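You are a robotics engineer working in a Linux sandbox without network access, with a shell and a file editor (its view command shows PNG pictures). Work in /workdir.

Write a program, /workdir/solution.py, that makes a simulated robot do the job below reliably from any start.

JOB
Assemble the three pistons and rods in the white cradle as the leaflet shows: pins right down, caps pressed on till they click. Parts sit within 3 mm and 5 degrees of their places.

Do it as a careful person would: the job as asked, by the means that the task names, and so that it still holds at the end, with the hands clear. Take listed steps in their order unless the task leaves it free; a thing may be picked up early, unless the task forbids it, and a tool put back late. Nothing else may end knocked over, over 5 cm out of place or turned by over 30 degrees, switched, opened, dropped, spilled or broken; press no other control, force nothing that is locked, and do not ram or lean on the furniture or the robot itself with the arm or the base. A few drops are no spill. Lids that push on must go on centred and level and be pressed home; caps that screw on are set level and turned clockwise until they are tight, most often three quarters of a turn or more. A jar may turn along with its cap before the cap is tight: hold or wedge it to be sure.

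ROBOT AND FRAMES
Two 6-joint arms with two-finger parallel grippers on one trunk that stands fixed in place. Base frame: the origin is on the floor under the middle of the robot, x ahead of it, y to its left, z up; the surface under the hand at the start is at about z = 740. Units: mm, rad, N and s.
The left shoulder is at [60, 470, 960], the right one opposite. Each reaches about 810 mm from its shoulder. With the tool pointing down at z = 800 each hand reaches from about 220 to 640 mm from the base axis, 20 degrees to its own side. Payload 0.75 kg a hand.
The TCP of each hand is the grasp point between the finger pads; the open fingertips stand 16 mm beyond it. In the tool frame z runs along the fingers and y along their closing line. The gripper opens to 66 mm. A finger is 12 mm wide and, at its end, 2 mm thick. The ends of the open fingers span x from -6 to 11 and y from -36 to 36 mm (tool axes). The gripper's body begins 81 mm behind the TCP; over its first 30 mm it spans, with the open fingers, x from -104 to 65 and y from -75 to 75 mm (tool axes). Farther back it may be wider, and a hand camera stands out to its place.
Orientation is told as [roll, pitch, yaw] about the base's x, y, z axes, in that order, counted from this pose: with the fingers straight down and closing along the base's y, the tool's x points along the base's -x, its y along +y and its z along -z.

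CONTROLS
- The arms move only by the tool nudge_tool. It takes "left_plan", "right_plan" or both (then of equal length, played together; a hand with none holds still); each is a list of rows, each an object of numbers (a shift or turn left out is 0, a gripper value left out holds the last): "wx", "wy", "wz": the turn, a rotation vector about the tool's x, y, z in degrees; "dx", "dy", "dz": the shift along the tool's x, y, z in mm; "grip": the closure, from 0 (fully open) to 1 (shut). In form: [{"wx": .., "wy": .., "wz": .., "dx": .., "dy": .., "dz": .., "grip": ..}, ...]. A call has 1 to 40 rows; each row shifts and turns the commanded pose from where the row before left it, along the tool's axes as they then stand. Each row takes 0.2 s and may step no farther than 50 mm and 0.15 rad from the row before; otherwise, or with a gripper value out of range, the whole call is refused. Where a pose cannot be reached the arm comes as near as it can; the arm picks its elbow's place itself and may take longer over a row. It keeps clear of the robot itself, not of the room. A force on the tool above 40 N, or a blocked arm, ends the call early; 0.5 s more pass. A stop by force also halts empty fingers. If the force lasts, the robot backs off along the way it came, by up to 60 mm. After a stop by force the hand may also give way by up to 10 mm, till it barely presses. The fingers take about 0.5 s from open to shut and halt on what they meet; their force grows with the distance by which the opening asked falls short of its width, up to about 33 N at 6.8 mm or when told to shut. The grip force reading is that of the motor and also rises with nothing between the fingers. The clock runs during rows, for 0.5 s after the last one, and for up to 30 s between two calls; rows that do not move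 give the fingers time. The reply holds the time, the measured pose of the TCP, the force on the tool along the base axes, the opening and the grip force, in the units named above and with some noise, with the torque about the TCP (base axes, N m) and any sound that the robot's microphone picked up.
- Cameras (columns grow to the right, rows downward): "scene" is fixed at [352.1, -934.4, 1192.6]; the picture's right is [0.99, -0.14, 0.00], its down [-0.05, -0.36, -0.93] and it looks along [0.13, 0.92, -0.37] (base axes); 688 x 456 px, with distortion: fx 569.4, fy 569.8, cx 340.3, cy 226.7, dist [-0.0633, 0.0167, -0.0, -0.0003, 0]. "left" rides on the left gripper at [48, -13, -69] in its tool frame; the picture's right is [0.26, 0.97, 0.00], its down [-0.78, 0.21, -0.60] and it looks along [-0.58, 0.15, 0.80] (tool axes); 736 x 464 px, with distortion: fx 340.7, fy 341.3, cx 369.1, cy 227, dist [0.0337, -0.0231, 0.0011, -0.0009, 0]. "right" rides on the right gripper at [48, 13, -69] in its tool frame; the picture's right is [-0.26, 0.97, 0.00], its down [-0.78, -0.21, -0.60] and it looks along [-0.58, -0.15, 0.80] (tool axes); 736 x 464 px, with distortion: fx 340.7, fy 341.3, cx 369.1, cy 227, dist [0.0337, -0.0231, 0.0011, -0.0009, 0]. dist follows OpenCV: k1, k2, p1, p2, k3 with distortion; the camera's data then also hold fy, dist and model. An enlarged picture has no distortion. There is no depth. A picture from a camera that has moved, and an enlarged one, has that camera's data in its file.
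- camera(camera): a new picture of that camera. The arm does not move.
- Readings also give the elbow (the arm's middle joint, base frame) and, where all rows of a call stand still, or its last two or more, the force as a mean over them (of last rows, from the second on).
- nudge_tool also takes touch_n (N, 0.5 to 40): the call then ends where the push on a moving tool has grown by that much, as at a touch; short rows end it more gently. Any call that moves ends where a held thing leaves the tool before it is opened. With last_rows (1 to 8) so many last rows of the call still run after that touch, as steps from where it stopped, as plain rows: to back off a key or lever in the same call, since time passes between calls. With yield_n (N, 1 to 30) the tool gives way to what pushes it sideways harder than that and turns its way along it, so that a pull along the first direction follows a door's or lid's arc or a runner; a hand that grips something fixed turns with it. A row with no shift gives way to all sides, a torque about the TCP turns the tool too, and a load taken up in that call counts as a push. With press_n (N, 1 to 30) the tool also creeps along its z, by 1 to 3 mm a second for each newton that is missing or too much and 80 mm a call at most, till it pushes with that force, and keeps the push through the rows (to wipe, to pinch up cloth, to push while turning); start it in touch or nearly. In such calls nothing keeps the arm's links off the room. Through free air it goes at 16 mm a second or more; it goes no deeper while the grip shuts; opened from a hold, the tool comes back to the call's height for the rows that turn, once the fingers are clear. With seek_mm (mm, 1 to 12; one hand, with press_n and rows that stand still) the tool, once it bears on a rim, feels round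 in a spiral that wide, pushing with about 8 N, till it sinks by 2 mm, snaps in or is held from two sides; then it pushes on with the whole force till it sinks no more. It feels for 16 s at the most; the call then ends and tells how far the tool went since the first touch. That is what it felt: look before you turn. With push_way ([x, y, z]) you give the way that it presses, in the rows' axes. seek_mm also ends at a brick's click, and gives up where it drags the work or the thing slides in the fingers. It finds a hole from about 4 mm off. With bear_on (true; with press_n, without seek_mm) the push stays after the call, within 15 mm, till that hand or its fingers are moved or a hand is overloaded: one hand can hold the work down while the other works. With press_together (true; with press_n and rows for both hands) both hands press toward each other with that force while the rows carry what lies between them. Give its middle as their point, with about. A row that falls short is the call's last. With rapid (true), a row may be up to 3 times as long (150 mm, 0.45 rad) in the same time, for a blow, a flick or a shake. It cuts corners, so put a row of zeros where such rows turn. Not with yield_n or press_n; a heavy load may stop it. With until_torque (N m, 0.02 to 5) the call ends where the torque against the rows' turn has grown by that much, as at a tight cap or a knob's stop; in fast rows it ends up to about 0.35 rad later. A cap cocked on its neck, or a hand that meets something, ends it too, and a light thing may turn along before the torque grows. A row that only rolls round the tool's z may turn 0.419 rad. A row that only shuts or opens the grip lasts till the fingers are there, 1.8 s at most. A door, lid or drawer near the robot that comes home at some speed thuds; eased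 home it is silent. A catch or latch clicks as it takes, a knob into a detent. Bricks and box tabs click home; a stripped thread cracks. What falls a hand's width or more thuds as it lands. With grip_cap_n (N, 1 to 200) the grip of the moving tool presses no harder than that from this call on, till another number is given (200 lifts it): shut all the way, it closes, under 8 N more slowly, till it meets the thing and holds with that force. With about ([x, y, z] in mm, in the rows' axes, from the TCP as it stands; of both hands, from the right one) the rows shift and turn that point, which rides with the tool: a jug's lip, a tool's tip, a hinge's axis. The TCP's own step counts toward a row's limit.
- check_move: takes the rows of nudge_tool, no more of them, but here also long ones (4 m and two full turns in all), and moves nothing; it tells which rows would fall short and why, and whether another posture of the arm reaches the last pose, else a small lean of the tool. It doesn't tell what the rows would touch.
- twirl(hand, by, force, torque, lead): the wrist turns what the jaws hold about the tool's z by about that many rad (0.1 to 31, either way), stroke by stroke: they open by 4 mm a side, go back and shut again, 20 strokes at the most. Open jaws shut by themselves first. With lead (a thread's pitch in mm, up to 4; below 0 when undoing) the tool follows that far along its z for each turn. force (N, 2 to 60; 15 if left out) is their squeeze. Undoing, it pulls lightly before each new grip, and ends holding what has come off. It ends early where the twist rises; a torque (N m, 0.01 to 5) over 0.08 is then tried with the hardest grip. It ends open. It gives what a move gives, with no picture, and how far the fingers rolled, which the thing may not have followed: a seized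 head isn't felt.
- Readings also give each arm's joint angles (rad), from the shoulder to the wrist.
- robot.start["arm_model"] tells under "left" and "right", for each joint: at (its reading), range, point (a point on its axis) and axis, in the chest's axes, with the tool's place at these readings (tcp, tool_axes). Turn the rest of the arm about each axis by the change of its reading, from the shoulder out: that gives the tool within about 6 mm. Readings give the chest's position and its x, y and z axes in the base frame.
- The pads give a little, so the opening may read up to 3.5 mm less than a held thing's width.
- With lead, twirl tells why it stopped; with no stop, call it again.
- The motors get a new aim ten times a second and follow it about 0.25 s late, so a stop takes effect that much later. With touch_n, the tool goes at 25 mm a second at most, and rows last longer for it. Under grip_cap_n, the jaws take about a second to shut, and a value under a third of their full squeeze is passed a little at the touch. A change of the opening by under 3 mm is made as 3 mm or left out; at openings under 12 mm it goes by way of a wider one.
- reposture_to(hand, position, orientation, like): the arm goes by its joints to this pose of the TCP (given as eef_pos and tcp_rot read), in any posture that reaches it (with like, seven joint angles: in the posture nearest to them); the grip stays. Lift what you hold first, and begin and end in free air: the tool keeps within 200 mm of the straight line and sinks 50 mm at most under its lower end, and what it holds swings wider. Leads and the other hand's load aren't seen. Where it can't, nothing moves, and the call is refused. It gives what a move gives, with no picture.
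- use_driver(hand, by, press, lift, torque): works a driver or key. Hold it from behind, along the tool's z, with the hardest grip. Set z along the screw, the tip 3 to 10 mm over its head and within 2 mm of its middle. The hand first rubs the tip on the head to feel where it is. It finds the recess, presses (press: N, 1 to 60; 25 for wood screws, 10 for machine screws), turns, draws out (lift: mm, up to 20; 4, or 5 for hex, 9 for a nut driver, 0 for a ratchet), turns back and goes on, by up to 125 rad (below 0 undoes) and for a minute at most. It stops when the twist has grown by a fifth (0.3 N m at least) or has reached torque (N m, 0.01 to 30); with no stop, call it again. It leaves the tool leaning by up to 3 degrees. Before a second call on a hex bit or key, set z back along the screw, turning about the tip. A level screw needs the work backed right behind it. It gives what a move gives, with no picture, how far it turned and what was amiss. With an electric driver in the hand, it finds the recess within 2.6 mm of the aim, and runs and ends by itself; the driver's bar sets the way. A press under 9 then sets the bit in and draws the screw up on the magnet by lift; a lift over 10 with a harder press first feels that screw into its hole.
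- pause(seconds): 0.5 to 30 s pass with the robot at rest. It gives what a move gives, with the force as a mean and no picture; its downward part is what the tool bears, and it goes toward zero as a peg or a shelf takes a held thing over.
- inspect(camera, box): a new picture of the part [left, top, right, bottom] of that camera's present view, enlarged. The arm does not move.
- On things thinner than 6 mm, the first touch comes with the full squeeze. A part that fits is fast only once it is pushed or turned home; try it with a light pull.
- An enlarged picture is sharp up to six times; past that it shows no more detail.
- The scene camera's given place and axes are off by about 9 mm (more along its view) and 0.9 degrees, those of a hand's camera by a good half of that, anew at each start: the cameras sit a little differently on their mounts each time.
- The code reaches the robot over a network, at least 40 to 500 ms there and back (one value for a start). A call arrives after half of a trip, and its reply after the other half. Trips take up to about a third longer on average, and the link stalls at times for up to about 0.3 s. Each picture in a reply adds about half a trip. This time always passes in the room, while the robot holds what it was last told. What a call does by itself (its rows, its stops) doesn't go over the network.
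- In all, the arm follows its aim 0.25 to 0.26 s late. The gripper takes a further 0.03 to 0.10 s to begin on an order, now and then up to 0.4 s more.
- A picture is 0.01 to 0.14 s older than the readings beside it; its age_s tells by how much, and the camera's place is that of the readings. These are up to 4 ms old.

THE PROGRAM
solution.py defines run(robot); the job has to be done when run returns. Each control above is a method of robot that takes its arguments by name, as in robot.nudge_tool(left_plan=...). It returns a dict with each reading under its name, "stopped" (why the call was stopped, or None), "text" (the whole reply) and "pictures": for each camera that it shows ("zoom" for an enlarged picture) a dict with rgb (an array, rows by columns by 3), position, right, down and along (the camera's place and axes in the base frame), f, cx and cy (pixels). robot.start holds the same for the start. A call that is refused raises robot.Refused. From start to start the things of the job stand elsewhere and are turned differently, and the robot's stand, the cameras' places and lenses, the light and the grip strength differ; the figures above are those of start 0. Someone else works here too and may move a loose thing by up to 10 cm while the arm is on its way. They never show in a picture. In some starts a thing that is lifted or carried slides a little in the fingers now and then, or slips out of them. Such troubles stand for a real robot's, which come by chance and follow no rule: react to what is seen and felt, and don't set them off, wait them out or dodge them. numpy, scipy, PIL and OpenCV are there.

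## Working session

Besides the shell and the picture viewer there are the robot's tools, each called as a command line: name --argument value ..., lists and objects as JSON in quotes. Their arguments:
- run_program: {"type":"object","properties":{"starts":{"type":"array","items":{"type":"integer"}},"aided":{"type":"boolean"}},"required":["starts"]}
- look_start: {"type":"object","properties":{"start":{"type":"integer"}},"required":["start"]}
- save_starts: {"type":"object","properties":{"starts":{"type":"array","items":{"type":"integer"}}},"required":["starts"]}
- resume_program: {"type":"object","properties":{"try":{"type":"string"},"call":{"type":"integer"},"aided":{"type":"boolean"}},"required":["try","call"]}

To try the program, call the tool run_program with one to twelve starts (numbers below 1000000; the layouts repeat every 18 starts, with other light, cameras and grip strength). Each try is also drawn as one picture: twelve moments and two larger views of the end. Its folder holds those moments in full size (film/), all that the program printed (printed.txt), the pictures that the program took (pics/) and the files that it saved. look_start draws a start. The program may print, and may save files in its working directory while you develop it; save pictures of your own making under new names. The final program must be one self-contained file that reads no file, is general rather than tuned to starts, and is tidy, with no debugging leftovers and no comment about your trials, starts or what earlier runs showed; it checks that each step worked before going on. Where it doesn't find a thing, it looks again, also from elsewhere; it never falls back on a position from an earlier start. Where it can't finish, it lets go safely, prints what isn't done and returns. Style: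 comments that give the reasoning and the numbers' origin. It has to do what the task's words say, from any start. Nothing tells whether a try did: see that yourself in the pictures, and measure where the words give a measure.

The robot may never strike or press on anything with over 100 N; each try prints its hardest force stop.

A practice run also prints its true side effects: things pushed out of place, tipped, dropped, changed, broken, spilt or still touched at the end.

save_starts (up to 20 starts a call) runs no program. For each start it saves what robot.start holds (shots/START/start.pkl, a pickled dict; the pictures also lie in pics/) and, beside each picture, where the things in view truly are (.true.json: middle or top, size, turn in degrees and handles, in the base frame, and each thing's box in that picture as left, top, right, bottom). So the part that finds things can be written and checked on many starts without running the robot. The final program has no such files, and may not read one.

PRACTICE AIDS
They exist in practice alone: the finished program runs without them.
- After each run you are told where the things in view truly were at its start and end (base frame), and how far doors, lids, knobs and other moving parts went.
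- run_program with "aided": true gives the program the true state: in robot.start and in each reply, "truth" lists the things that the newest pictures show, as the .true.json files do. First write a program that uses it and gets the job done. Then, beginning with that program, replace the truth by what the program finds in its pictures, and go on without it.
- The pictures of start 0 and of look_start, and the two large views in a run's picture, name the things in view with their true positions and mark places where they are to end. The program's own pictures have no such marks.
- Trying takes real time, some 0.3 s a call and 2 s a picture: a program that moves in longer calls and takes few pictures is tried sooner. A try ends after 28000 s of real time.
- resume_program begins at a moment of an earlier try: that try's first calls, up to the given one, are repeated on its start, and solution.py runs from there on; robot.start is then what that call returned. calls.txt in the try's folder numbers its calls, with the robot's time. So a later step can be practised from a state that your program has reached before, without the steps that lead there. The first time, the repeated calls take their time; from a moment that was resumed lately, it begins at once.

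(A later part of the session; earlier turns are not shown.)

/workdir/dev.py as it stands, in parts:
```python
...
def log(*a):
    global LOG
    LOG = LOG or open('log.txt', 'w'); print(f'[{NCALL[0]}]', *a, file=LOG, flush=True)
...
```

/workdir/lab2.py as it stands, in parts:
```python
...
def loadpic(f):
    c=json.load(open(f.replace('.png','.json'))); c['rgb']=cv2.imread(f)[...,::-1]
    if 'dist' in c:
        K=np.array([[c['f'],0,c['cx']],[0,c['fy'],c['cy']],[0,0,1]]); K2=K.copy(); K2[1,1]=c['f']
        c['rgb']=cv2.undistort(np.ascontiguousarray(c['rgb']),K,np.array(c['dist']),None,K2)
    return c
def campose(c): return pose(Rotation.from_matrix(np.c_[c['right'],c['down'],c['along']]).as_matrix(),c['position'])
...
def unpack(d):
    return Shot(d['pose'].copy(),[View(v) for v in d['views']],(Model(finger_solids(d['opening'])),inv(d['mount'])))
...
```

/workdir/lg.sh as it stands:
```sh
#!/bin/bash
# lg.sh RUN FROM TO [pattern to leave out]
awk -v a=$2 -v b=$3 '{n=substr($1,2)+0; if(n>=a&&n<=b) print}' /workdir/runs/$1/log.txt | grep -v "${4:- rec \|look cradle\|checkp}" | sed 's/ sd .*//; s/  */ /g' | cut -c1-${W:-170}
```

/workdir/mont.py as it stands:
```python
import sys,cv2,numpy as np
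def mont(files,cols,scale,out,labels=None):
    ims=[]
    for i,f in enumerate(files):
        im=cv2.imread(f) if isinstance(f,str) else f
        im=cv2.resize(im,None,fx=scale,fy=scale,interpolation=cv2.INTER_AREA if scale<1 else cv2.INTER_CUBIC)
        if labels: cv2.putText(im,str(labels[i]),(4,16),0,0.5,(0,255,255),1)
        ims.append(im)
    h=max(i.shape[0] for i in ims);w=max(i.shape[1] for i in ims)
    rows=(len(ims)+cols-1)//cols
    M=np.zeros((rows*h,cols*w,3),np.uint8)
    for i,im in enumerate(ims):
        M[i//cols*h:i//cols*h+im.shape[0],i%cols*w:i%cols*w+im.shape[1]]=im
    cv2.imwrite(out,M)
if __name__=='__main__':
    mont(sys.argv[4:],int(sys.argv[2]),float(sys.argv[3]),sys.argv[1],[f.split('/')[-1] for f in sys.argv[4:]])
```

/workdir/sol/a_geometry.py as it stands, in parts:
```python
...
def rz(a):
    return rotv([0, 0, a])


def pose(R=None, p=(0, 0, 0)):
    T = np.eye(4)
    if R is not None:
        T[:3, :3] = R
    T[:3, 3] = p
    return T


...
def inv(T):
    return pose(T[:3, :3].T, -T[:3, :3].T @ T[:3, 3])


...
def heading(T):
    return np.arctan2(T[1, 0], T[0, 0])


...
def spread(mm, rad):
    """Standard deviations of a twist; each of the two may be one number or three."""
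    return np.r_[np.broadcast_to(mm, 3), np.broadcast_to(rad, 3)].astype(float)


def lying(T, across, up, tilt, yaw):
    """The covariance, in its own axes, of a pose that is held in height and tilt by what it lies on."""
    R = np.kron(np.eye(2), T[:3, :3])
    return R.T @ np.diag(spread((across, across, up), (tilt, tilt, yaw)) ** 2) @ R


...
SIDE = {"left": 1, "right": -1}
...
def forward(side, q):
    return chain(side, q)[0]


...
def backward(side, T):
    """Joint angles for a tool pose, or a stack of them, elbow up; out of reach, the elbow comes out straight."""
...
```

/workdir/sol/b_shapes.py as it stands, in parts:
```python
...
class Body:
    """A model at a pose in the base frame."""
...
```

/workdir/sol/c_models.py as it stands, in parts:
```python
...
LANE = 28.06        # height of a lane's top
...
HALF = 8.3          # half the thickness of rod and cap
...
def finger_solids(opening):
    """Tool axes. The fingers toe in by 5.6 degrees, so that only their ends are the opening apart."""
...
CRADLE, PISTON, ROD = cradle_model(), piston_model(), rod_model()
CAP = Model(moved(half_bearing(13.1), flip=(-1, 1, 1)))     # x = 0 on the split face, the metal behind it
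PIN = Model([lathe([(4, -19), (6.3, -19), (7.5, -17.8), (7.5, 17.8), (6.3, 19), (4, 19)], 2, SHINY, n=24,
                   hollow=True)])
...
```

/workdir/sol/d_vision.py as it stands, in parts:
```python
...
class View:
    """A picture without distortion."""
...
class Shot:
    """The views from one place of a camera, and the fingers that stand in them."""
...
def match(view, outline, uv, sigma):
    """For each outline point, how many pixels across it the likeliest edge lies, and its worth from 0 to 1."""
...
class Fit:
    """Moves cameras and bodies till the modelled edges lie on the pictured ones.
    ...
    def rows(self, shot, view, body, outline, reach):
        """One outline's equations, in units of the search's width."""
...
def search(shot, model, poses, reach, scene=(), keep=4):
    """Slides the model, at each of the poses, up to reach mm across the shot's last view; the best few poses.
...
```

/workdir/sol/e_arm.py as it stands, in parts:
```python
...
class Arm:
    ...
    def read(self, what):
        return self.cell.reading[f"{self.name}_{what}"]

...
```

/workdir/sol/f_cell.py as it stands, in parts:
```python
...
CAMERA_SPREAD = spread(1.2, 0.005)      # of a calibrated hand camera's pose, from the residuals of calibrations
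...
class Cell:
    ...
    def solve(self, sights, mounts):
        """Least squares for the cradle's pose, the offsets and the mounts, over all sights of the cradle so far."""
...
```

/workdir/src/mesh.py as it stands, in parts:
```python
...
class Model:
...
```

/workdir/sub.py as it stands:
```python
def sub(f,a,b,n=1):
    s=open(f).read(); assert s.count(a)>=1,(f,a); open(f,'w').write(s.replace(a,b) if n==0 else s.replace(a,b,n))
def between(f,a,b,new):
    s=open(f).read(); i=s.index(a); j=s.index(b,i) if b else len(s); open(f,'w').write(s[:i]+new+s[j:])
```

```bash
cd /workdir && python3 mont.py viz/m.png 2 1.0 runs/039_start33/o0939_look_[012].jpg runs/039_start33/o0943_look_2.jpg; W=250 ./lg.sh 039_start33 939 943 "creep"
```

```text
[939] look cradle share 0.74 shown 4840 [603.8 -15.7 740.4] [-0.1 -0.2 3.3] moved 
[939] look cap share 0.78 shown 886 [519.3 -19.2 777.1] [-179.3 -0.3 4.8] moved [ 0.63 -1.05 -0.66 0.78 0.14 0.62]
[939] look rod share 0.55 shown 892 [522. -20.5 776.5] [-179.7 -0.5 4. ] moved [ 0.22 -0.6 -0.08 0. 0.02 -0.23]
[939] sits cap 0 [-2.62 1.41 0.66 0.79 -0.13 0.88]
[943] look cradle share 0.72 shown 4901 [604.6 -15.9 740.5] [-0.1 -0.2 3.3] moved 
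[943] look cap share 0.78 shown 895 [519.6 -19.5 777.4] [-179.2 -0.7 4.6] moved [-0.42 0. -0.21 0.06 0.36 0.21]
[943] look rod share 0.60 shown 838 [522.8 -20.8 776.5] [-179.7 -0.6 4. ] moved [ 0.26 -0.55 -0.09 0.04 0.04 -0.24]
```

View /workdir/viz/m.png

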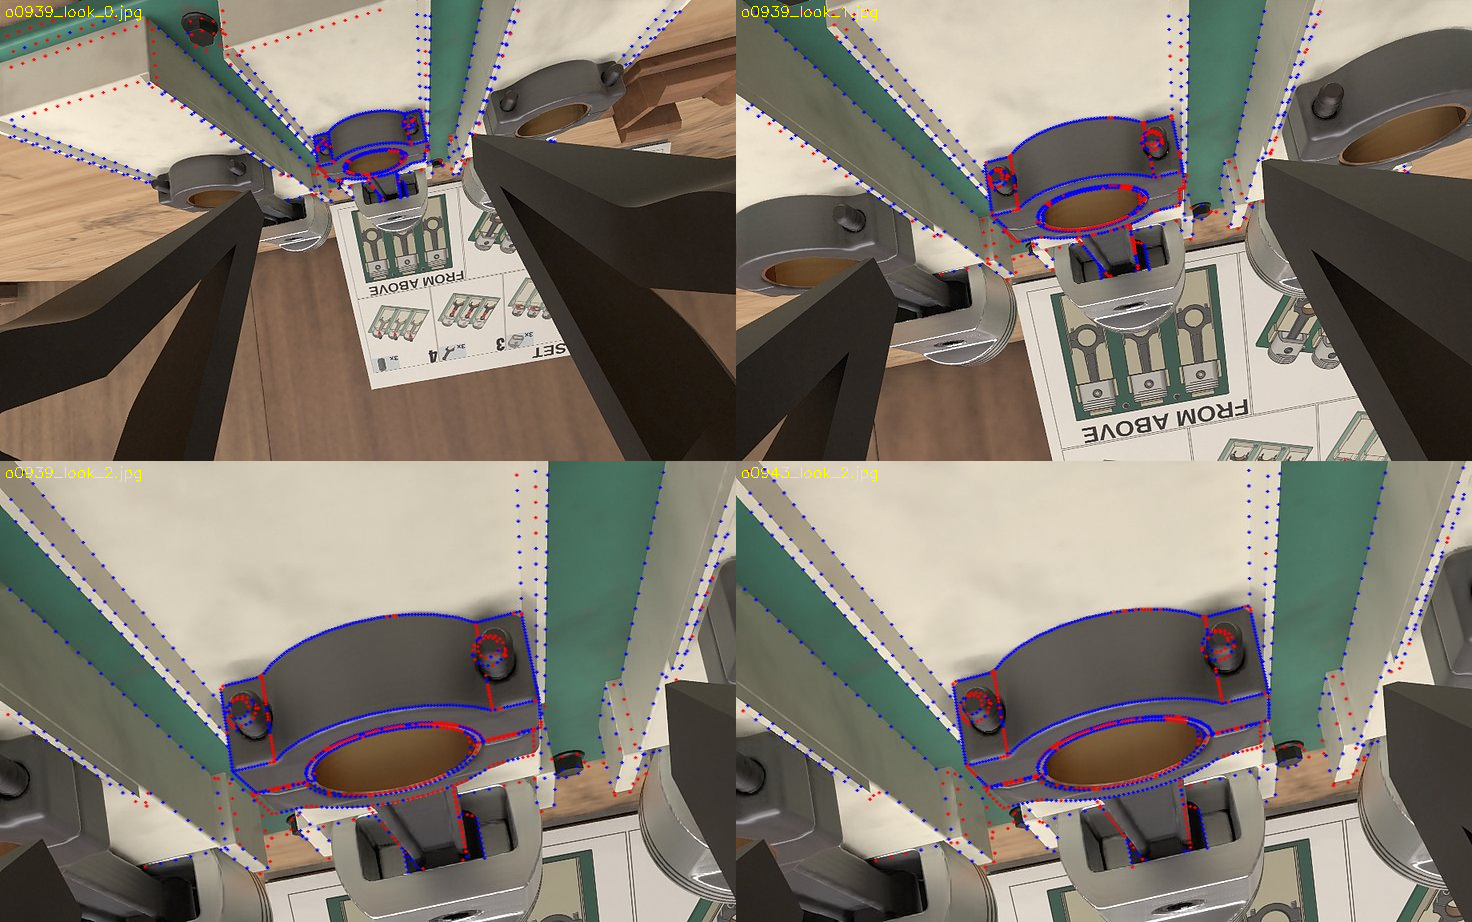

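```bash
cd /workdir && for s in 25 30 44 42; do echo "== $s"; grep -h "TROUBLE\|plan \|TEXT" runs/039_start$s/log.txt | sed 's/  */ /g' | cut -c1-130 | awk 'NR<=22'; done
```

```text
== 25
[69] plan piston 0 0.47 left x 41 z -2 lean 28 roll 0 spun [-157.2 -0. 47.3] [ 0. -14.7 0. ]
[91] plan piston 0 0.7 right x 11 z -5 lean 48 roll 7 [-11.4 0. 47.9] [0. 0. 0.]
[134] plan piston 1 0.81 left x 17 z -1 lean 32 roll 0 spun [ 0.6 90. 37.7] [0. 0. 0.]
[163] plan piston -1 0.67 left x 46 z -6 lean 24 roll 0 [-157.2 0. 47.3] [ 0. -14.7 0. ]
[188] plan piston -1 1.04 right x 41 z 0 lean 40 roll 0 spun [ 0.6 -90. 37.7] [0. 0. 0.]
[225] plan rod 1 0.67 right x 41 z -2 lean 10 roll 0 [-310.8 -0. 8.3] [0. 0. 0.]
[246] plan rod 1 1.0 left x 42 z -2 lean 25 roll 0 [-82.2 89.5 36.4] [0. 0. 0.]
[291] plan rod -1 1.01 right x 42 z -2 lean 15 roll 0 [-82.3 -90.1 36.4] [0. 0. 0.]
[329] plan rod 0 0.64 right x 42 z -2 lean 35 roll 0 [-83.4 -0.2 36.4] [0. 0. 0.]
[373] plan rod 0 0.93 right x 42 z 2 lean145 roll 0 [-83.7 0.3 36.4] [0. 0. 0.]
[421] plan rod 0 0.92 right x 42 z 2 lean145 roll 0 [-83.5 1.1 36.4] [0. 0. 0.]
[450] plan rod 0 0.86 right x 42 z 2 lean145 roll 0 [-83. 1. 36.4] [0. 0. 0.]
[515] plan rod 0 0.86 right x 42 z 2 lean140 roll 0 [-82.3 1. 36.4] [0. 0. 0.]
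[585] plan rod 0 0.91 right x 42 z 2 lean145 roll 0 [-82.5 -0.3 36.4] [0. 0. 0.]
[639] plan rod 0 0.91 right x 42 z 2 lean145 roll 0 [-82.2 -0.6 36.4] [0. 0. 0.]
[703] plan rod 0 0.92 right x 42 z 2 lean145 roll 0 [-82.8 -0.4 36.4] [0. 0. 0.]
[762] plan rod 0 0.92 right x 42 z 2 lean145 roll 0 [-82.8 -0.8 36.4] [0. 0. 0.]
[798] plan rod 0 0.92 right x 42 z 2 lean145 roll 0 [-83.4 -0.7 36.4] [0. 0. 0.]
[849] plan rod 0 0.89 right x 42 z 2 lean145 roll 0 [-83.1 -0.6 36.4] [0. 0. 0.]
[885] plan pin 1 1.08 left x -4 z 10 lean-50 roll 0 [22.9 90. 56.7] [0. 0. 0.]
[1023] plan pin -1 0.71 left x -4 z 10 lean-50 roll 0 [-150.5 -0. 47.1] [0. 0. 0.]
[1045] plan pin -1 1.07 right x 3 z 9 lean 40 roll 0 [ 23.2 -90.5 56.7] [0. 0. 0.]
== 30
[65] plan piston 0 0.39 left x 41 z -3 lean 24 roll 0 spun [-157.2 0. 47.3] [ -0. -14.7 0. ]
[90] plan piston 0 0.58 left x 17 z 0 lean 41 roll 15 spun [-27.4 0. 47.9] [0. 0. 0.]
[99] TEXT ['stopped in row 7 (left hand): the held thing left the tool; the commanded pose is now the measured one']
[100] TROUBLE the left arm was stopped: stopped in row 7 (left hand): the held thing left the tool; the commanded pose is now the 
[110] TROUBLE no hand can take the piston where it lies
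[110] plan piston 0 0.21 left x 50 z -5 lean-12 roll 15 spun [-157.2 -0. 47.3] [ 0. -14.7 0. ]
[122] TEXT ['stopped in row 8 (left hand): the held thing left the tool; the commanded pose is now the measured one']
[123] TROUBLE the left arm was stopped: stopped in row 8 (left hand): the held thing left the tool; the commanded pose is now the 
[127] plan piston 0 0.48 right x 9 z -3 lean 41 roll 15 [-27.4 0. 47.9] [0. 0. 0.]
[183] plan piston 1 0.8 left x 27 z -1 lean 32 roll 0 spun [ 0.6 90. 37.7] [0. 0. 0.]
[219] plan piston -1 0.61 left x 45 z -7 lean 20 roll 0 [-157.2 -0. 47.3] [ 0. -14.7 0. ]
[243] plan piston -1 0.92 right x 36 z -4 lean 56 roll 0 [ 0.6 -90. 41.7] [0. 0. 0.]
[273] plan rod 1 0.65 right x 42 z 2 lean150 roll 0 [-137.2 -0. 36.4] [0. 0. 0.]
[297] plan rod 1 0.98 left x 42 z 2 lean150 roll 0 [-82.6 90.9 36.4] [0. 0. 0.]
[375] plan rod 1 1.01 left x 42 z 2 lean160 roll 0 [-83.3 90.2 36.4] [0. 0. 0.]
[435] plan rod 1 1.01 left x 42 z 2 lean160 roll 0 [-82.5 90.9 36.4] [0. 0. 0.]
[482] plan rod -1 1.0 right x 42 z 2 lean155 roll 0 [-82.4 -90.6 36.4] [0. 0. 0.]
[489] TROUBLE the rod is not where it was
[489] plan rod -1 0.32 right x 43 z -1 lean 55 roll 0 [-82.4 -90.6 36.4] [0. 0. 0.]
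[504] TEXT ['stopped in row 8 (right hand): the held thing left the tool; the commanded pose is now the measured one']
[505] TROUBLE the right arm was stopped: stopped in row 8 (right hand): the held thing left the tool; the commanded pose is now th
[512] TROUBLE no hand can take the rod where it lies
== 44
[81] plan piston 0 0.47 left x 41 z -1 lean 36 roll 0 spun [-157.2 -0. 47.3] [ 0. -14.7 -0. ]
[104] plan piston 0 0.7 right x 11 z -5 lean 44 roll 7 [-11.4 0. 47.9] [0. 0. 0.]
[145] plan piston 1 0.67 left x 17 z 1 lean 44 roll 0 spun [-11.4 90. 47.9] [0. 0. 0.]
[156] TROUBLE the piston sits too badly in the fingers
[166] plan piston 1 0.81 left x 35 z -5 lean 48 roll -7 [-11.4 90. 47.9] [0. 0. 0.]
[211] plan piston -1 0.64 left x 46 z -6 lean 24 roll -7 [-157.2 -0. 47.3] [ 0. -14.7 0. ]
[233] plan piston -1 1.04 right x 41 z 0 lean 40 roll 0 spun [ 0.6 -90. 37.7] [0. 0. 0.]
[263] plan rod 1 0.65 right x 42 z -2 lean 30 roll 0 [-310.8 -0. 8.3] [0. 0. 0.]
[285] plan rod 1 0.97 left x 42 z -2 lean 30 roll 0 [-82.4 89.8 36.4] [0. 0. 0.]
[328] plan rod -1 1.01 right x 42 z -2 lean 15 roll 0 [-82.1 -90.8 36.4] [0. 0. 0.]
[369] plan rod 0 0.62 right x 42 z -2 lean 20 roll 0 [-137.2 -0. 36.4] [0. 0. 0.]
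[392] plan rod 0 0.93 right x 42 z 2 lean145 roll 0 [-82.8 -0. 36.4] [0. 0. 0.]
[444] plan pin 1 1.05 left x 4 z 10 lean 60 roll 0 [22.7 90. 56.7] [0. 0. 0.]
[487] plan pin -1 0.71 left x -3 z 9 lean-35 roll 0 [-150.5 0. 47.1] [0. 0. 0.]
[516] plan pin -1 1.07 right x -3 z 9 lean-40 roll 0 [ 23.7 -91.2 56.7] [0. 0. 0.]
[530] TEXT ['stopped in row 7 (right hand): the held thing left the tool; the commanded pose is now the measured one']
[531] TROUBLE the right arm was stopped: stopped in row 7 (right hand): the held thing left the tool; the commanded pose is now th
[541] TROUBLE no hand can take the pin where it lies
[544] TROUBLE no hand can take the pin where it lies
[547] TROUBLE no hand can take the pin where it lies
[550] TROUBLE no hand can take the pin where it lies
[553] TROUBLE no hand can take the pin where it lies
== 42
[67] plan piston 0 0.41 left x 41 z -3 lean 24 roll 0 spun [-157.2 0. 47.3] [ -0. -14.7 0. ]
[89] plan piston 0 0.61 left x 17 z 0 lean 41 roll 15 spun [-19.4 -0. 47.9] [0. 0. 0.]
[140] plan piston 1 0.8 left x 27 z -2 lean 28 roll 0 spun [ 0.6 90. 37.7] [0. 0. 0.]
[170] plan piston -1 0.61 left x 45 z -7 lean 20 roll 0 [-157.2 0. 47.3] [ -0. -14.7 -0. ]
[194] plan piston -1 0.92 right x 36 z -4 lean 56 roll 0 [ 0.6 -90. 41.7] [0. 0. 0.]
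[219] plan rod 1 0.65 right x 42 z -2 lean 30 roll 0 [-137.2 0. 36.4] [0. 0. 0.]
[248] plan rod 1 0.97 left x 42 z 2 lean150 roll 0 [-82.4 89.2 36.4] [0. 0. 0.]
[302] plan rod -1 0.99 right x 42 z -2 lean 25 roll 0 [-83.1 -90.3 36.4] [0. 0. 0.]
[344] plan rod 0 0.44 right x 42 z -2 lean 30 roll 0 [-137.2 0. 36.4] [0. 0. 0.]
[370] plan rod 0 0.62 right x 43 z -1 lean 55 roll 0 [-82.1 0.5 36.4] [0. 0. 0.]
[388] TROUBLE the rod has slid in the fingers
[400] plan rod 0 0.62 right x 43 z -1 lean 55 roll 0 [-82.1 0.5 36.4] [0. 0. 0.]
[446] plan rod 0 0.61 right x 43 z -1 lean 55 roll 0 [-82.4 0.7 36.4] [0. 0. 0.]
[518] plan rod 0 0.63 right x 43 z 1 lean130 roll 0 [-82.3 0.8 36.4] [0. 0. 0.]
[526] TROUBLE the fingers did not get round the rod
[526] plan rod 0 0.6 right x 43 z -1 lean 55 roll 0 [-82.3 0.8 36.4] [0. 0. 0.]
[560] plan pin 1 1.08 left x 4 z 9 lean 45 roll 0 [23. 89.3 56.7] [0. 0. 0.]
[569] TEXT ['stopped in row 6 (left hand): the held thing left the tool; the commanded pose is now the measured one']
[570] TROUBLE the left arm was stopped: stopped in row 6 (left hand): the held thing left the tool; the commanded pose is now the 
[574] plan pin 1 1.08 left x 4 z 9 lean 45 roll 0 [23. 89.3 56.7] [0. 0. 0.]
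[635] plan pin -1 0.71 left x -4 z 10 lean-50 roll 0 [-150.5 0. 47.1] [0. 0. 0.]
[664] plan pin -1 1.06 right x 4 z 10 lean 50 roll 0 [ 22.6 -90.7 56.7] [0. 0. 0.]
```

```bash
cd /workdir && python3 mont.py viz/m.png 2 1.0 runs/039_start36/o0447_look_[02].jpg runs/039_start33/o0400_look_2.jpg runs/039_start42/o0446_look_2.jpg; cat lab2.py; ls runs/039_start36/pics | head -5; ls runs/039_start36/pics | wc -l; head -c 600 runs/039_start36/calls.txt
```

```text
import glob,json,os,pickle,sys,time
for f in sorted(glob.glob('/workdir/sol/[a-y]_*.py')): exec(compile(open(f).read(),f,'exec'))
from mont import mont
np.set_printoptions(precision=2,suppress=True,linewidth=170)
def loadpic(f):
    c=json.load(open(f.replace('.png','.json'))); c['rgb']=cv2.imread(f)[...,::-1]
    if 'dist' in c:
        K=np.array([[c['f'],0,c['cx']],[0,c['fy'],c['cy']],[0,0,1]]); K2=K.copy(); K2[1,1]=c['f']
        c['rgb']=cv2.undistort(np.ascontiguousarray(c['rgb']),K,np.array(c['dist']),None,K2)
    return c
def campose(c): return pose(Rotation.from_matrix(np.c_[c['right'],c['down'],c['along']]).as_matrix(),c['position'])
def overlay(fit,gamma=0.8):
    ims={}
    for (shot,view,body,o),(J,r,w) in zip(fit.outlines,fit.last):
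        im=ims.setdefault(id(view),np.ascontiguousarray((255*np.clip(view.rgb/255,0,1)**gamma).astype(np.uint8)[...,::-1]))
        uv=view.project(apply(inv(shot.pose)@body.pose,o.points))
        for u,ok in zip(uv,(w>0.15)&(np.abs(r)<1.5)): cv2.circle(im,tuple((u*16).astype(int)),16,(255,0,0) if ok else (0,0,255),-1,cv2.LINE_AA,4)
    return list(ims.values())
def unpack(d):
    return Shot(d['pose'].copy(),[View(v) for v in d['views']],(Model(finger_solids(d['opening'])),inv(d['mount'])))
DEG = spread(1, 180 / np.pi)
def NOTE(*a):
    if a[0] in os.environ.get("SHOW","").split(): print(*a)
000_left.json
000_left.png
000_right.json
000_right.png
000_scene.json
486
1 0.8 s reposture_to
2 1.6 s reposture_to
3 5.9 s nudge_tool
4 9.5 s nudge_tool
5 9.6 s inspect
6 13.1 s nudge_tool
7 13.1 s inspect
8 15.6 s nudge_tool
9 15.7 s inspect
10 18.9 s nudge_tool
11 19.0 s inspect
12 20.8 s nudge_tool
13 20.9 s inspect
14 24.0 s nudge_tool
15 24.0 s inspect
16 26.9 s nudge_tool
17 26.9 s inspect
18 29.4 s nudge_tool
19 29.4 s inspect
20 33.3 s nudge_tool
21 33.4 s inspect
22 37.5 s nudge_tool
23 37.5 s inspect
24 41.0 s nudge_tool
25 45.4 s nudge_tool
26 45.5 s inspect
27 49.2 s nudge_tool
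28 49.2 s inspect
29 51.3 s nudge_tool
30 51.4 s inspect
31 54.7 s nudge_too
```

View /workdir/viz/m.png

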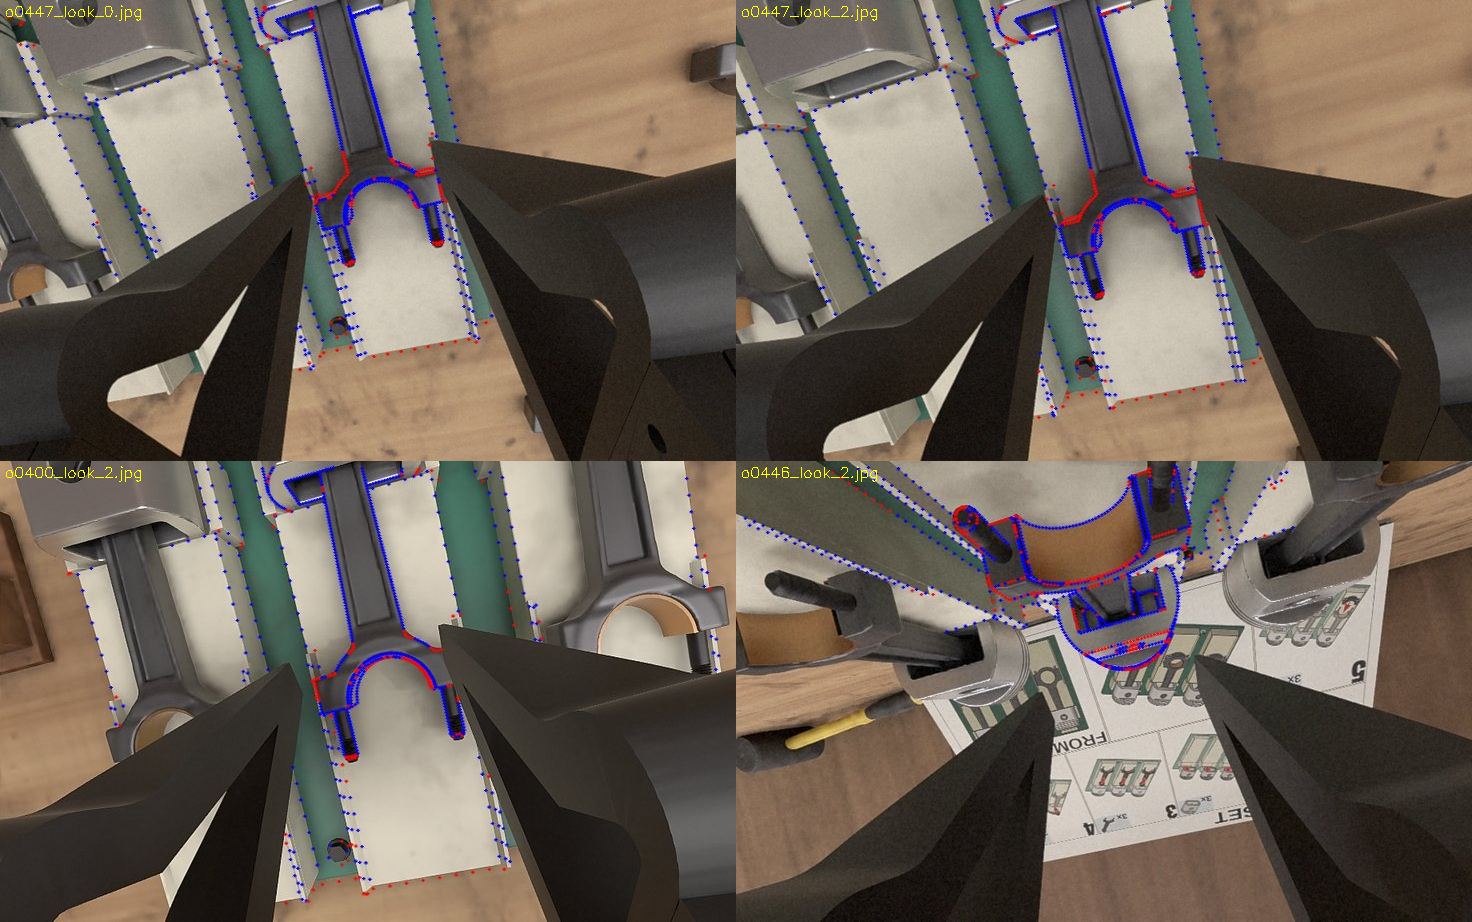

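```bash
cd /workdir && cat > t34.py <<'E'
exec(open('lab2.py').read())
MOD=dict(cradle=CRADLE,piston=PISTON,rod=ROD,pin=PIN,cap=CAP)
def fields(P):
    x,y,z=P.T; sy,sz=np.sign(y),np.sign(z); r=np.hypot(x,y); Z=np.zeros_like(x)
    shank=(x>22)&(x<93)&(abs(z)<6); stud=x<-0.5; big=(~shank)&(~stud)&(x<30)
    t=(x-25)/65; rs=np.hypot(abs(y)-21.8,z)+1e-9
    F={'w25':shank*np.array([Z,sy*(1-t),Z]),'w90':shank*np.array([Z,sy*t,Z]),'th':shank*np.array([Z,Z,sz]),
       'bigth':big*np.array([Z,Z,sz]),'bossw':big*(abs(y)>27)*np.array([Z,sy,Z]),'bossl':big*(abs(x-13.4)<.1)*(r>23)*np.array([Z+1,Z,Z]),
       'rin':big*(r<15.7)*np.array([x/r,y/r,Z]),'rshell':big*(r>16.3)*(r<16.8)*np.array([x/r,y/r,Z]),'rout':big*(abs(r-23.3)<.3)*(x>13.5)*np.array([x/r,y/r,Z]),
       'study':stud*np.array([Z,sy,Z]),'studr':stud*np.array([Z,sy*(abs(y)-21.8)/rs,z/rs]),'studl':(x<-19.5)*np.array([Z-1,Z,Z])}
    return list(F),np.array(list(F.values())).transpose(2,0,1)
H=0;b=0;n=0
for f in sorted(glob.glob('runs/039_*/look*.pkl')):
    d=pickle.load(open(f,'rb')); names=[x[0] for x in d['bodies']]
    if sorted(names)!=['cradle','piston','rod'] or d['shots'][0]['opening']<30: continue
    B={k:Body(MOD[k],T) for k,_,T in d['bodies']}; shot=unpack(d['shots'][0])
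    if shot.pose[2,2]>-0.7: continue
    T=inv(B['cradle'].pose)@B['rod'].pose; p0=np.degrees(np.arcsin(T[2,0]))
    B['rod'].pose=B['cradle'].pose@pose(rz(heading(T)),(*T[:2,3],LANE+HALF))
    fit=Fit([shot],{B['rod']:lying(B['rod'].pose,1.5,.1,.001,.02),shot:CAMERA_SPREAD},[B['cradle']],list(B.values()),2.5)
    Js=[];rs=[];ws=[]
    for (s,view,body,o) in fit.outlines:
        J,r,w=fit.rows(s,view,body,o,0.4)
        names,F=fields(o.points)
        Js.append(np.c_[J,np.einsum('ij,ikj->ik',J[:,:3],F)]);rs.append(r);ws.append(w/(1+2*r*r)**1/10)
    J,r,w=np.concatenate(Js),np.concatenate(rs),np.concatenate(ws)
    A=J.T@(J*w[:,None]); c=J.T@(w*r)
    A[:12,:12]+=np.diag(np.r_[1.5,1.5,.1,.001,.001,.02,CAMERA_SPREAD]**-2.)
    K=A[12:,:12]@np.linalg.inv(A[:12,:12])
    H=H+A[12:,12:]-K@A[:12,12:]; b=b+c[12:]-K@c[:12]; n+=1
    if n<12: print(f[9:],'pitch %.2f share %.2f'%(p0,fit.share[B['rod']]))
H=H+np.eye(len(H))
for k,v,s in zip(names,np.linalg.solve(H,b),np.sqrt(np.diag(np.linalg.inv(H)))): print(k,'%.2f +- %.2f'%(v,s))
print(n)
E
time python3 t34.py
```

```text
start30/look0482.pkl pitch 0.09 share 0.60
start36/look0403.pkl pitch 0.66 share 0.60
start36/look0556.pkl pitch 1.56 share 0.75
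start36/look0612.pkl pitch 1.37 share 0.76
cradle 0.10 +- 0.09
pin 0.13 +- 0.11
4
real	0m1.614s
user	0m2.295s
sys	0m0.278s
```

```bash
cd /workdir && ls runs/039_start36/pics | sed -n '100,106p'; cat runs/039_start36/pics/$(ls runs/039_start36/pics | grep json | sed -n '60p'); du -sh runs; df -h /workdir | tail -1
```

```text
100_zoom.png
1019_zoom.json
1019_zoom.png
1020_zoom.json
1020_zoom.png
102_zoom.json
102_zoom.png
{"position": [540.1, -74.6, 929.0], "right": [-0.1681, -0.9677, -0.1884], "down": [-0.975, 0.135, 0.1764], "along": [-0.1452, 0.2133, -0.9661], "f": 342.2, "cx": 373.9, "cy": 229.7, "age_s": 0.097}5.0G	runs
/dev/vda        252G  6.5G   75G   8% /
```

```bash
cd /workdir && ls runs/039_start36/pics | grep "^44[0-9]" | tr '\n' ' '; sed -n 443,447p runs/039_start36/calls.txt; cat >> lab2.py <<'E'
import re
MOD=dict(cradle=CRADLE,piston=PISTON,rod=ROD,pin=PIN,cap=CAP)
def logged_looks(run):
    "call -> {name: pose} of the first fit of each look"
    out={}
    for l in open(f'/workdir/runs/{run}/log.txt'):
        m=re.match(r'\[(\d+)\] look (\w+) share (\S+) shown (\d+) \[(.*?)\] \[(.*?)\]',l)
        if m: out.setdefault(int(m[1]),{}).setdefault(m[2],pose(Rotation.from_euler('xyz',np.array(m[6].split(),float),degrees=True).as_matrix(),np.array(m[5].split(),float)))
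    return out
def logged_shot(run,call,opening,near):
    calls=[l.split()[-1] for l in open(f'/workdir/runs/{run}/calls.txt')]; ns=[call]
    while calls[ns[0]-2]=='inspect' and len(ns)<3: ns.insert(0,ns[0]-1)
    pics=[loadpic(f'/workdir/runs/{run}/pics/{n:03d}_zoom.png') for n in ns]
    S=pickle.load(open(sorted(glob.glob(f'/workdir/runs/{run}/ck_*'))[0],'rb')); C=campose(pics[0]); best=None
    for (name,side),a in zip(SIDE.items(),S['arms']):
        R=np.array([[0.26*side,0.97,0],[-0.78,0.21*side,-0.6],[-0.58,0.15*side,0.8]]).T
        nominal=pose(Rotation.from_matrix(R).as_matrix(),(48,-13*side,-69))
        if side==near: return Shot(forward(side,backward(side,C@inv(nominal))+a['offset'])@a['mount'],[View(p) for p in pics],(Model(finger_solids(opening)),inv(a['mount'])))
def logged_arm(run,call):
    s=1
    for l in open(f'/workdir/runs/{run}/log.txt'):
        m=re.match(r'\[(\d+)\] plan .* (left|right) ',l)
        if m and int(m[1])<call: s=SIDE[m[2]]
    return s
def lock(shot,cradle,bodies=()):
    shot.views=shot.views[::-1]; shot.pose=cradle.pose@inv(search(shot,CRADLE,[cradle.pose],15,list(bodies))[0])@shot.pose; shot.views=shot.views[::-1]
    return Fit([shot],{shot:spread(10,0.04)},[cradle],[cradle,*bodies],5.0).share[cradle]
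E
python3 - <<'E'
s=open('/workdir/t34.py').read()
a=s.index("for f in sorted"); b=s.index("    T=inv(B['cradle']")
s=s[:a]+'''CASES=[]
for run in [f'039_start{s}' for s in (20,22,25,28,30,31,33,36,42,44)]:
  L=logged_looks(run); calls=[int(l[1:l.index(']')]) for l in open(f'runs/{run}/log.txt') if 'sits rod' in l]
  for c in [c for c in sorted(set(calls)) if len(L.get(c,{}))==3 and 'rod' in L[c]][:4]:
    B={k:Body(MOD[k],T) for k,T in L[c].items()}; shot=logged_shot(run,c,39,logged_arm(run,c)); f='         %s %d'%(run,c)
    if lock(shot,B['cradle'],[B['rod'],B['piston']])<0.5: print('no lock',f); continue
'''+s[b:]
s=s.replace("if n<12: print(f[9:],'pitch %.2f share %.2f'%(p0,fit.share[B['rod']]))","print(c if 0 else f[18:],'p%.2f s%.2f;'%(p0,fit.share[B['rod']]),end=' ')")
open('/workdir/t34.py','w').write(s)
E
time python3 t34.py
```

```text
441_zoom.json 441_zoom.png 442_zoom.json 442_zoom.png 443_zoom.json 443_zoom.png 449_zoom.json 449_zoom.png 443 532.8 s nudge_tool
444 534.7 s nudge_tool
445 534.8 s inspect
446 534.9 s inspect
447 535.0 s inspectTraceback (most recent call last):
  File "/workdir/t34.py", line 17, in <module>
    B={k:Body(MOD[k],T) for k,T in L[c].items()}; shot=logged_shot(run,c,39,logged_arm(run,c)); f='         %s %d'%(run,c)
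                                                       ~~~~~~~~~~~^^^^^^^^^^^^^^^^^^^^^^^^^^^^
  File "<string>", line 36, in logged_shot
  File "<string>", line 6, in loadpic
FileNotFoundError: [Errno 2] No such file or directory: '/workdir/runs/039_start20/pics/325_zoom.json'

real	0m0.580s
user	0m0.701s
sys	0m0.036s
```

```bash
cd /workdir && python3 - <<'E'
from sub import *
sub('lab2.py',"pics=[loadpic(f'/workdir/runs/{run}/pics/{n:03d}_zoom.png') for n in ns]","files=sorted(glob.glob(f'/workdir/runs/{run}/pics/*_zoom.png'),key=lambda f:int(os.path.basename(f).split('_')[0])); pics=[loadpic(files[calls[:n].count('inspect')-1]) for n in ns]")
E
time python3 t34.py
```

```text
20 326 p0.70 s0.85; 20 366 p0.20 s0.82; 20 406 p0.20 s0.71; 22 287 p0.80 s0.89; 22 327 p0.20 s0.85; 22 397 p1.10 s0.83; 25 291 p0.50 s0.91; 25 329 p0.50 s0.90; 25 373 p0.70 s0.85; 25 421 p1.00 s0.83; 28 309 p0.50 s0.73; 28 350 p0.80 s0.81; 28 396 p0.90 s0.66; no lock          039_start28 442
30 375 p1.20 s0.75; 30 435 p1.40 s0.71; 30 482 p0.10 s0.28; 31 315 p0.50 s0.77; 31 359 p0.60 s0.82; 31 430 p0.60 s0.81; 33 297 p0.60 s0.83; 33 337 p0.30 s0.87; 33 400 p1.40 s0.76; 33 432 p0.30 s0.83; 36 316 p0.90 s0.73; 36 369 p1.10 s0.69; 36 403 p0.70 s0.61; 36 447 p0.90 s0.76; 42 302 p0.80 s0.71; 42 344 p0.70 s0.85; no lock          039_start42 446
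no lock          039_start42 518
44 328 p0.70 s0.77; 44 369 p0.20 s0.90; 44 444 p0.90 s0.87; w25 0.09 +- 0.04
w90 0.17 +- 0.05
th -0.54 +- 0.31
bigth -0.08 +- 0.05
bossw -0.01 +- 0.05
bossl 0.04 +- 0.08
rin 0.02 +- 0.03
rshell 0.00 +- 0.03
rout 0.17 +- 0.06
study -0.13 +- 0.04
studr 0.04 +- 0.03
studl 0.33 +- 0.17
32
real	0m10.979s
user	0m20.696s
sys	0m0.120s
```

```bash
cd /workdir && W=150 ./lg.sh 039_start28 590 607 "look cradle\|checkp\|creep\|look piston" | head -50; ls runs/039_start28 | grep "^o0596" | tr '\n' ' '; python3 mont.py viz/m.png 2 0.9 runs/039_start28/o0596_look_[12].jpg runs/039_start25/o0968_look_2.jpg runs/039_start42/o0613_look_2.jpg
```

```text
[590] pin [ 0.83 -1.6 22.52] [630.1 21. 796. ] [ 0.2 1.9 -7.8]
[596] look pin share 0.60 shown 149 [628.9 19.5 780.7] [-0.3 0.1 6.3] moved [ 0. 0.12 -0.11 -0.01 0.07 -0. ]
[596] look pin share 0.49 shown 233 [629. 19.6 784.4] [-0.3 0.2 6.3] moved [ 0.04 0.26 3.53 -0.02 0.17 0. ]
[596] look pin share 0.25 shown 258 [629. 19.4 789.6] [-0.3 0.1 6.3] moved [ 0.02 -0.04 8.73 -0.01 0.06 -0. ]
[596] look pin share 0.45 shown 277 [629. 19.5 793.3] [-0.3 0.2 6.3] moved [ 0.06 0.09 12.46 0.02 0.14 -0. ]
[596] look pin share 0.61 shown 288 [629. 19.9 795.8] [-0.4 0.3 6.3] moved [ 0.12 0.42 14.94 -0.09 0.28 0. ]
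[596] look pin share 0.34 shown 310 [628.9 19.7 800.3] [-0.2 -0.1 6.3] moved [-0.01 0.27 19.44 0.06 -0.14 0. ]
[596] look pin share 0.30 shown 283 [628.8 18.7 804.5] [-0.3 0. 6.3] moved [-0.18 -0.76 23.61 0.02 -0. -0. ]
[596] look pin share 0.38 shown 283 [628.8 18.9 808.2] [-0.2 -0. 6.3] moved [-0.2 -0.58 27.39 0.11 -0.05 0. ]
[596] look pin share 0.62 shown 144 [628.8 15.1 782.8] [-12.7 20.9 4.3] moved [ -0.6 -4.23 1.89 -11.96 21.03 0.4 ]
[596] look pin share 0.67 shown 107 [628.9 19.9 781.5] [ 2.5 21. 18.2] moved [ 0.04 0.53 0.62 0.52 21.16 11.32]
[596] look pin share 0.66 shown 80 [628.8 19.2 781.5] [-0.7 21.7 6.2] moved [-0.2 -0.15 0.62 -0.4 21.67 0.07]
[596] look pin share 0.75 shown 115 [629.5 14.7 784.3] [-4.7 22.5 -5.9] moved [ 0.05 -4.7 3.42 -2. 22.88 -11.07]
[596] look pin share 0.69 shown 153 [628.5 19.1 783. ] [-14.5 -18.4 20.4] moved [ -0.5 -0.22 2.19 -11.81 -19.98 11.55]
[596] look pin share 0.66 shown 156 [628.4 18.8 783. ] [-11.4 -20.2 8.6] moved [ -0.59 -0.51 2.14 -10.58 -20.39 0.18]
[596] sits pin 0 [-0.08 -6.15 3.42 1.01 22.91 0. ]
[599] rec pin [624. -39. 755.] askew 0 share 0.21 shown 154 merit 0.14 [599.5 -3.6 790.7] [ 0. -0. -0.3]
[599] rec pin [624. -39. 755.] askew 1 share 0.21 shown 154 merit 0.10 [599.7 -3.8 789.9] [ 1.4 -0.1 -0.1]
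[599] rec pin [624. -39. 755.] askew 0 share 0.91 shown 13 merit 0.00 [619.9 -49.4 787.8] [ 0. -0. -0.]
[599] rec pin [624. -39. 755.] askew 1 share 0.82 shown 14 merit 0.00 [619.6 -49. 788.3] [-0.2 -0.5 -0. ]
[599] rec pin [624. -39. 755.] askew 0 share 0.27 shown 78 merit 0.00 [604. -3.5 775.5] [ -4.3 90. -178.1]
[599] rec pin [624. -39. 755.] askew 1 share 0.26 shown 81 merit 0.00 [604.2 -3.5 775.5] [ -5.1 87. 179.4]
[599] rec pin [624. -39. 755.] askew 0 share 0.29 shown 75 merit 0.00 [604. -3.5 775.5] [ 174.6 90. -179.2]
[599] rec pin [624. -39. 755.] askew 1 share 0.24 shown 82 merit 0.00 [604.3 -3.5 775.5] [ 176.2 87. -179.4]
[599] rec pin [624. -39. 755.] askew 0 share 0.20 shown 82 merit 0.00 [606.1 -2.1 775.9] [ 0.4 90. 10.6]
[599] rec pin [624. -39. 755.] askew 1 share 0.22 shown 79 merit 0.00 [605.8 -2.1 776.1] [-1.5 88. 9.7]
[600] rec pin [561. -49. 755.] askew 0 share 0.38 shown 158 merit 0.02 [532.4 -30.5 790.7] [ 0. 0. -0.1]
[600] rec pin [561. -49. 755.] askew 1 share 0.37 shown 161 merit 0.02 [532.7 -31. 790.4] [-1.8 -0.8 -0.4]
[600] rec pin [561. -49. 755.] askew 0 share 0.34 shown 161 merit 0.00 [533.1 -34.2 786.2] [ 0. 0. -0.6]
[600] rec pin [561. -49. 755.] askew 1 share 0.33 shown 165 merit 0.01 [533.6 -33.4 787.8] [-2.8 -1.8 0.2]
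[600] rec pin [561. -49. 755.] askew 0 share 0.48 shown 145 merit 0.00 [567.4 -52.5 775.5] [ 5.4 90. -164. ]
[600] rec pin [561. -49. 755.] askew 1 share 0.49 shown 134 merit 0.00 [567.8 -51.9 775.6] [-167. 85.9 24.7]
[600] rec pin [561. -49. 755.] askew 0 share 0.45 shown 144 merit 0.00 [567.5 -52.6 775.3] [41.7 90. 52.2]
[600] rec pin [561. -49. 755.] askew 1 share 0.51 shown 134 merit 0.00 [568.2 -52. 775.4] [10.1 84.1 23.1]
[600] rec pin [561. -49. 755.] askew 0 share 0.32 shown 114 merit 0.27 [535.2 -39.9 775.2] [169.8 90. 172.4]
[600] rec pin [561. -49. 755.] askew 1 share 0.32 shown 114 merit 0.20 [535.2 -39.8 775.3] [169.6 88.9 171.6]
[601] rec pin [630. 15. 765.] askew 0 share 0.64 shown 121 merit 0.64 [621. 25.2 792. ] [-0. -0. -0.1]
[601] rec pin [630. 15. 765.] askew 1 share 0.63 shown 119 merit 0.55 [621. 25.2 792.1] [-0.3 -0.7 -0.4]
[601] rec pin [630. 15. 765.] askew 0 share 0.53 shown 111 merit 0.53 [624.7 23.1 787.5] [-0. 0. 0.2]
[601] rec pin [630. 15. 765.] askew 1 share 0.64 shown 111 merit 0.56 [623.9 23.7 789.1] [-0.4 -2.2 -0.1]
[601] rec pin [630. 15. 765.] askew 0 share 0.24 shown 36 merit 0.00 [666.8 -7.9 775.9] [175.8 90. -49.2]
[601] rec pin [630. 15. 765.] askew 1 share 0.24 shown 36 merit 0.00 [666.7 -7.8 776.2] [168.5 89.7 -55.9]
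[601] rec pin [630. 15. 765.] askew 0 share 0.31 shown 25 merit 0.00 [668.8 -1.9 775.4] [158. 90. 128.1]
[601] rec pin [630. 15. 765.] askew 1 share 0.31 shown 25 merit 0.00 [669.1 -1.6 775.4] [166. 90. 136.3]
[601] rec pin [630. 15. 765.] askew 0 share 0.25 shown 35 merit 0.00 [666.9 -8. 775.9] [ 3.7 90. -40.9]
[601] rec pin [630. 15. 765.] askew 1 share 0.27 shown 36 merit 0.00 [666.7 -7.8 776.1] [ 7.6 89.7 -37. ]
[601] TROUBLE no hand can take the pin where it lies
[601] sits pin 0 [-7.6 4.88 11.49 0.06 0.07 -0. ]
[601] plan pin 0 0.31 left x -1 z 12 lean-40 roll 0 [21.9 1. 56.7] [0. 0. 0.]
[604] look pin share 0.66 shown 239 [624.8 22.3 790.3] [ -0. -0. 164.9] moved [-4.41 1.72 -1.73 -0.05 -0.06 0.01]
o0596_look_0.jpg o0596_look_1.jpg o0596_look_2.jpg o0596_lookb_0.jpg o0596_lookb_1.jpg o0596_lookb_2.jpg o0596_lookc_0.jpg o0596_lookc_1.jpg o0596_lookc_2.jpg o0596_lookd_0.jpg o0596_lookd_1.jpg o0596_lookd_2.jpg o0596_looke_0.jpg o0596_looke_1.jpg o0596_looke_2.jpg o0596_lookf_0.jpg o0596_lookf_1.jpg o0596_lookf_2.jpg o0596_lookg_0.jpg o0596_lookg_1.jpg o0596_lookg_2.jpg o0596_lookh_0.jpg o0596_lookh_1.jpg o0596_lookh_2.jpg o0596_looki_0.jpg o0596_looki_1.jpg o0596_looki_2.jpg o0596_lookj_0.jpg o0596_lookj_1.jpg o0596_lookj_2.jpg o0596_lookk_0.jpg o0596_lookk_1.jpg o0596_lookk_2.jpg o0596_lookl_0.jpg o0596_lookl_1.jpg o0596_lookl_2.jpg o0596_lookm_0.jpg o0596_lookm_1.jpg o0596_lookm_2.jpg o0596_lookn_0.jpg o0596_lookn_1.jpg o0596_lookn_2.jpg 
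```

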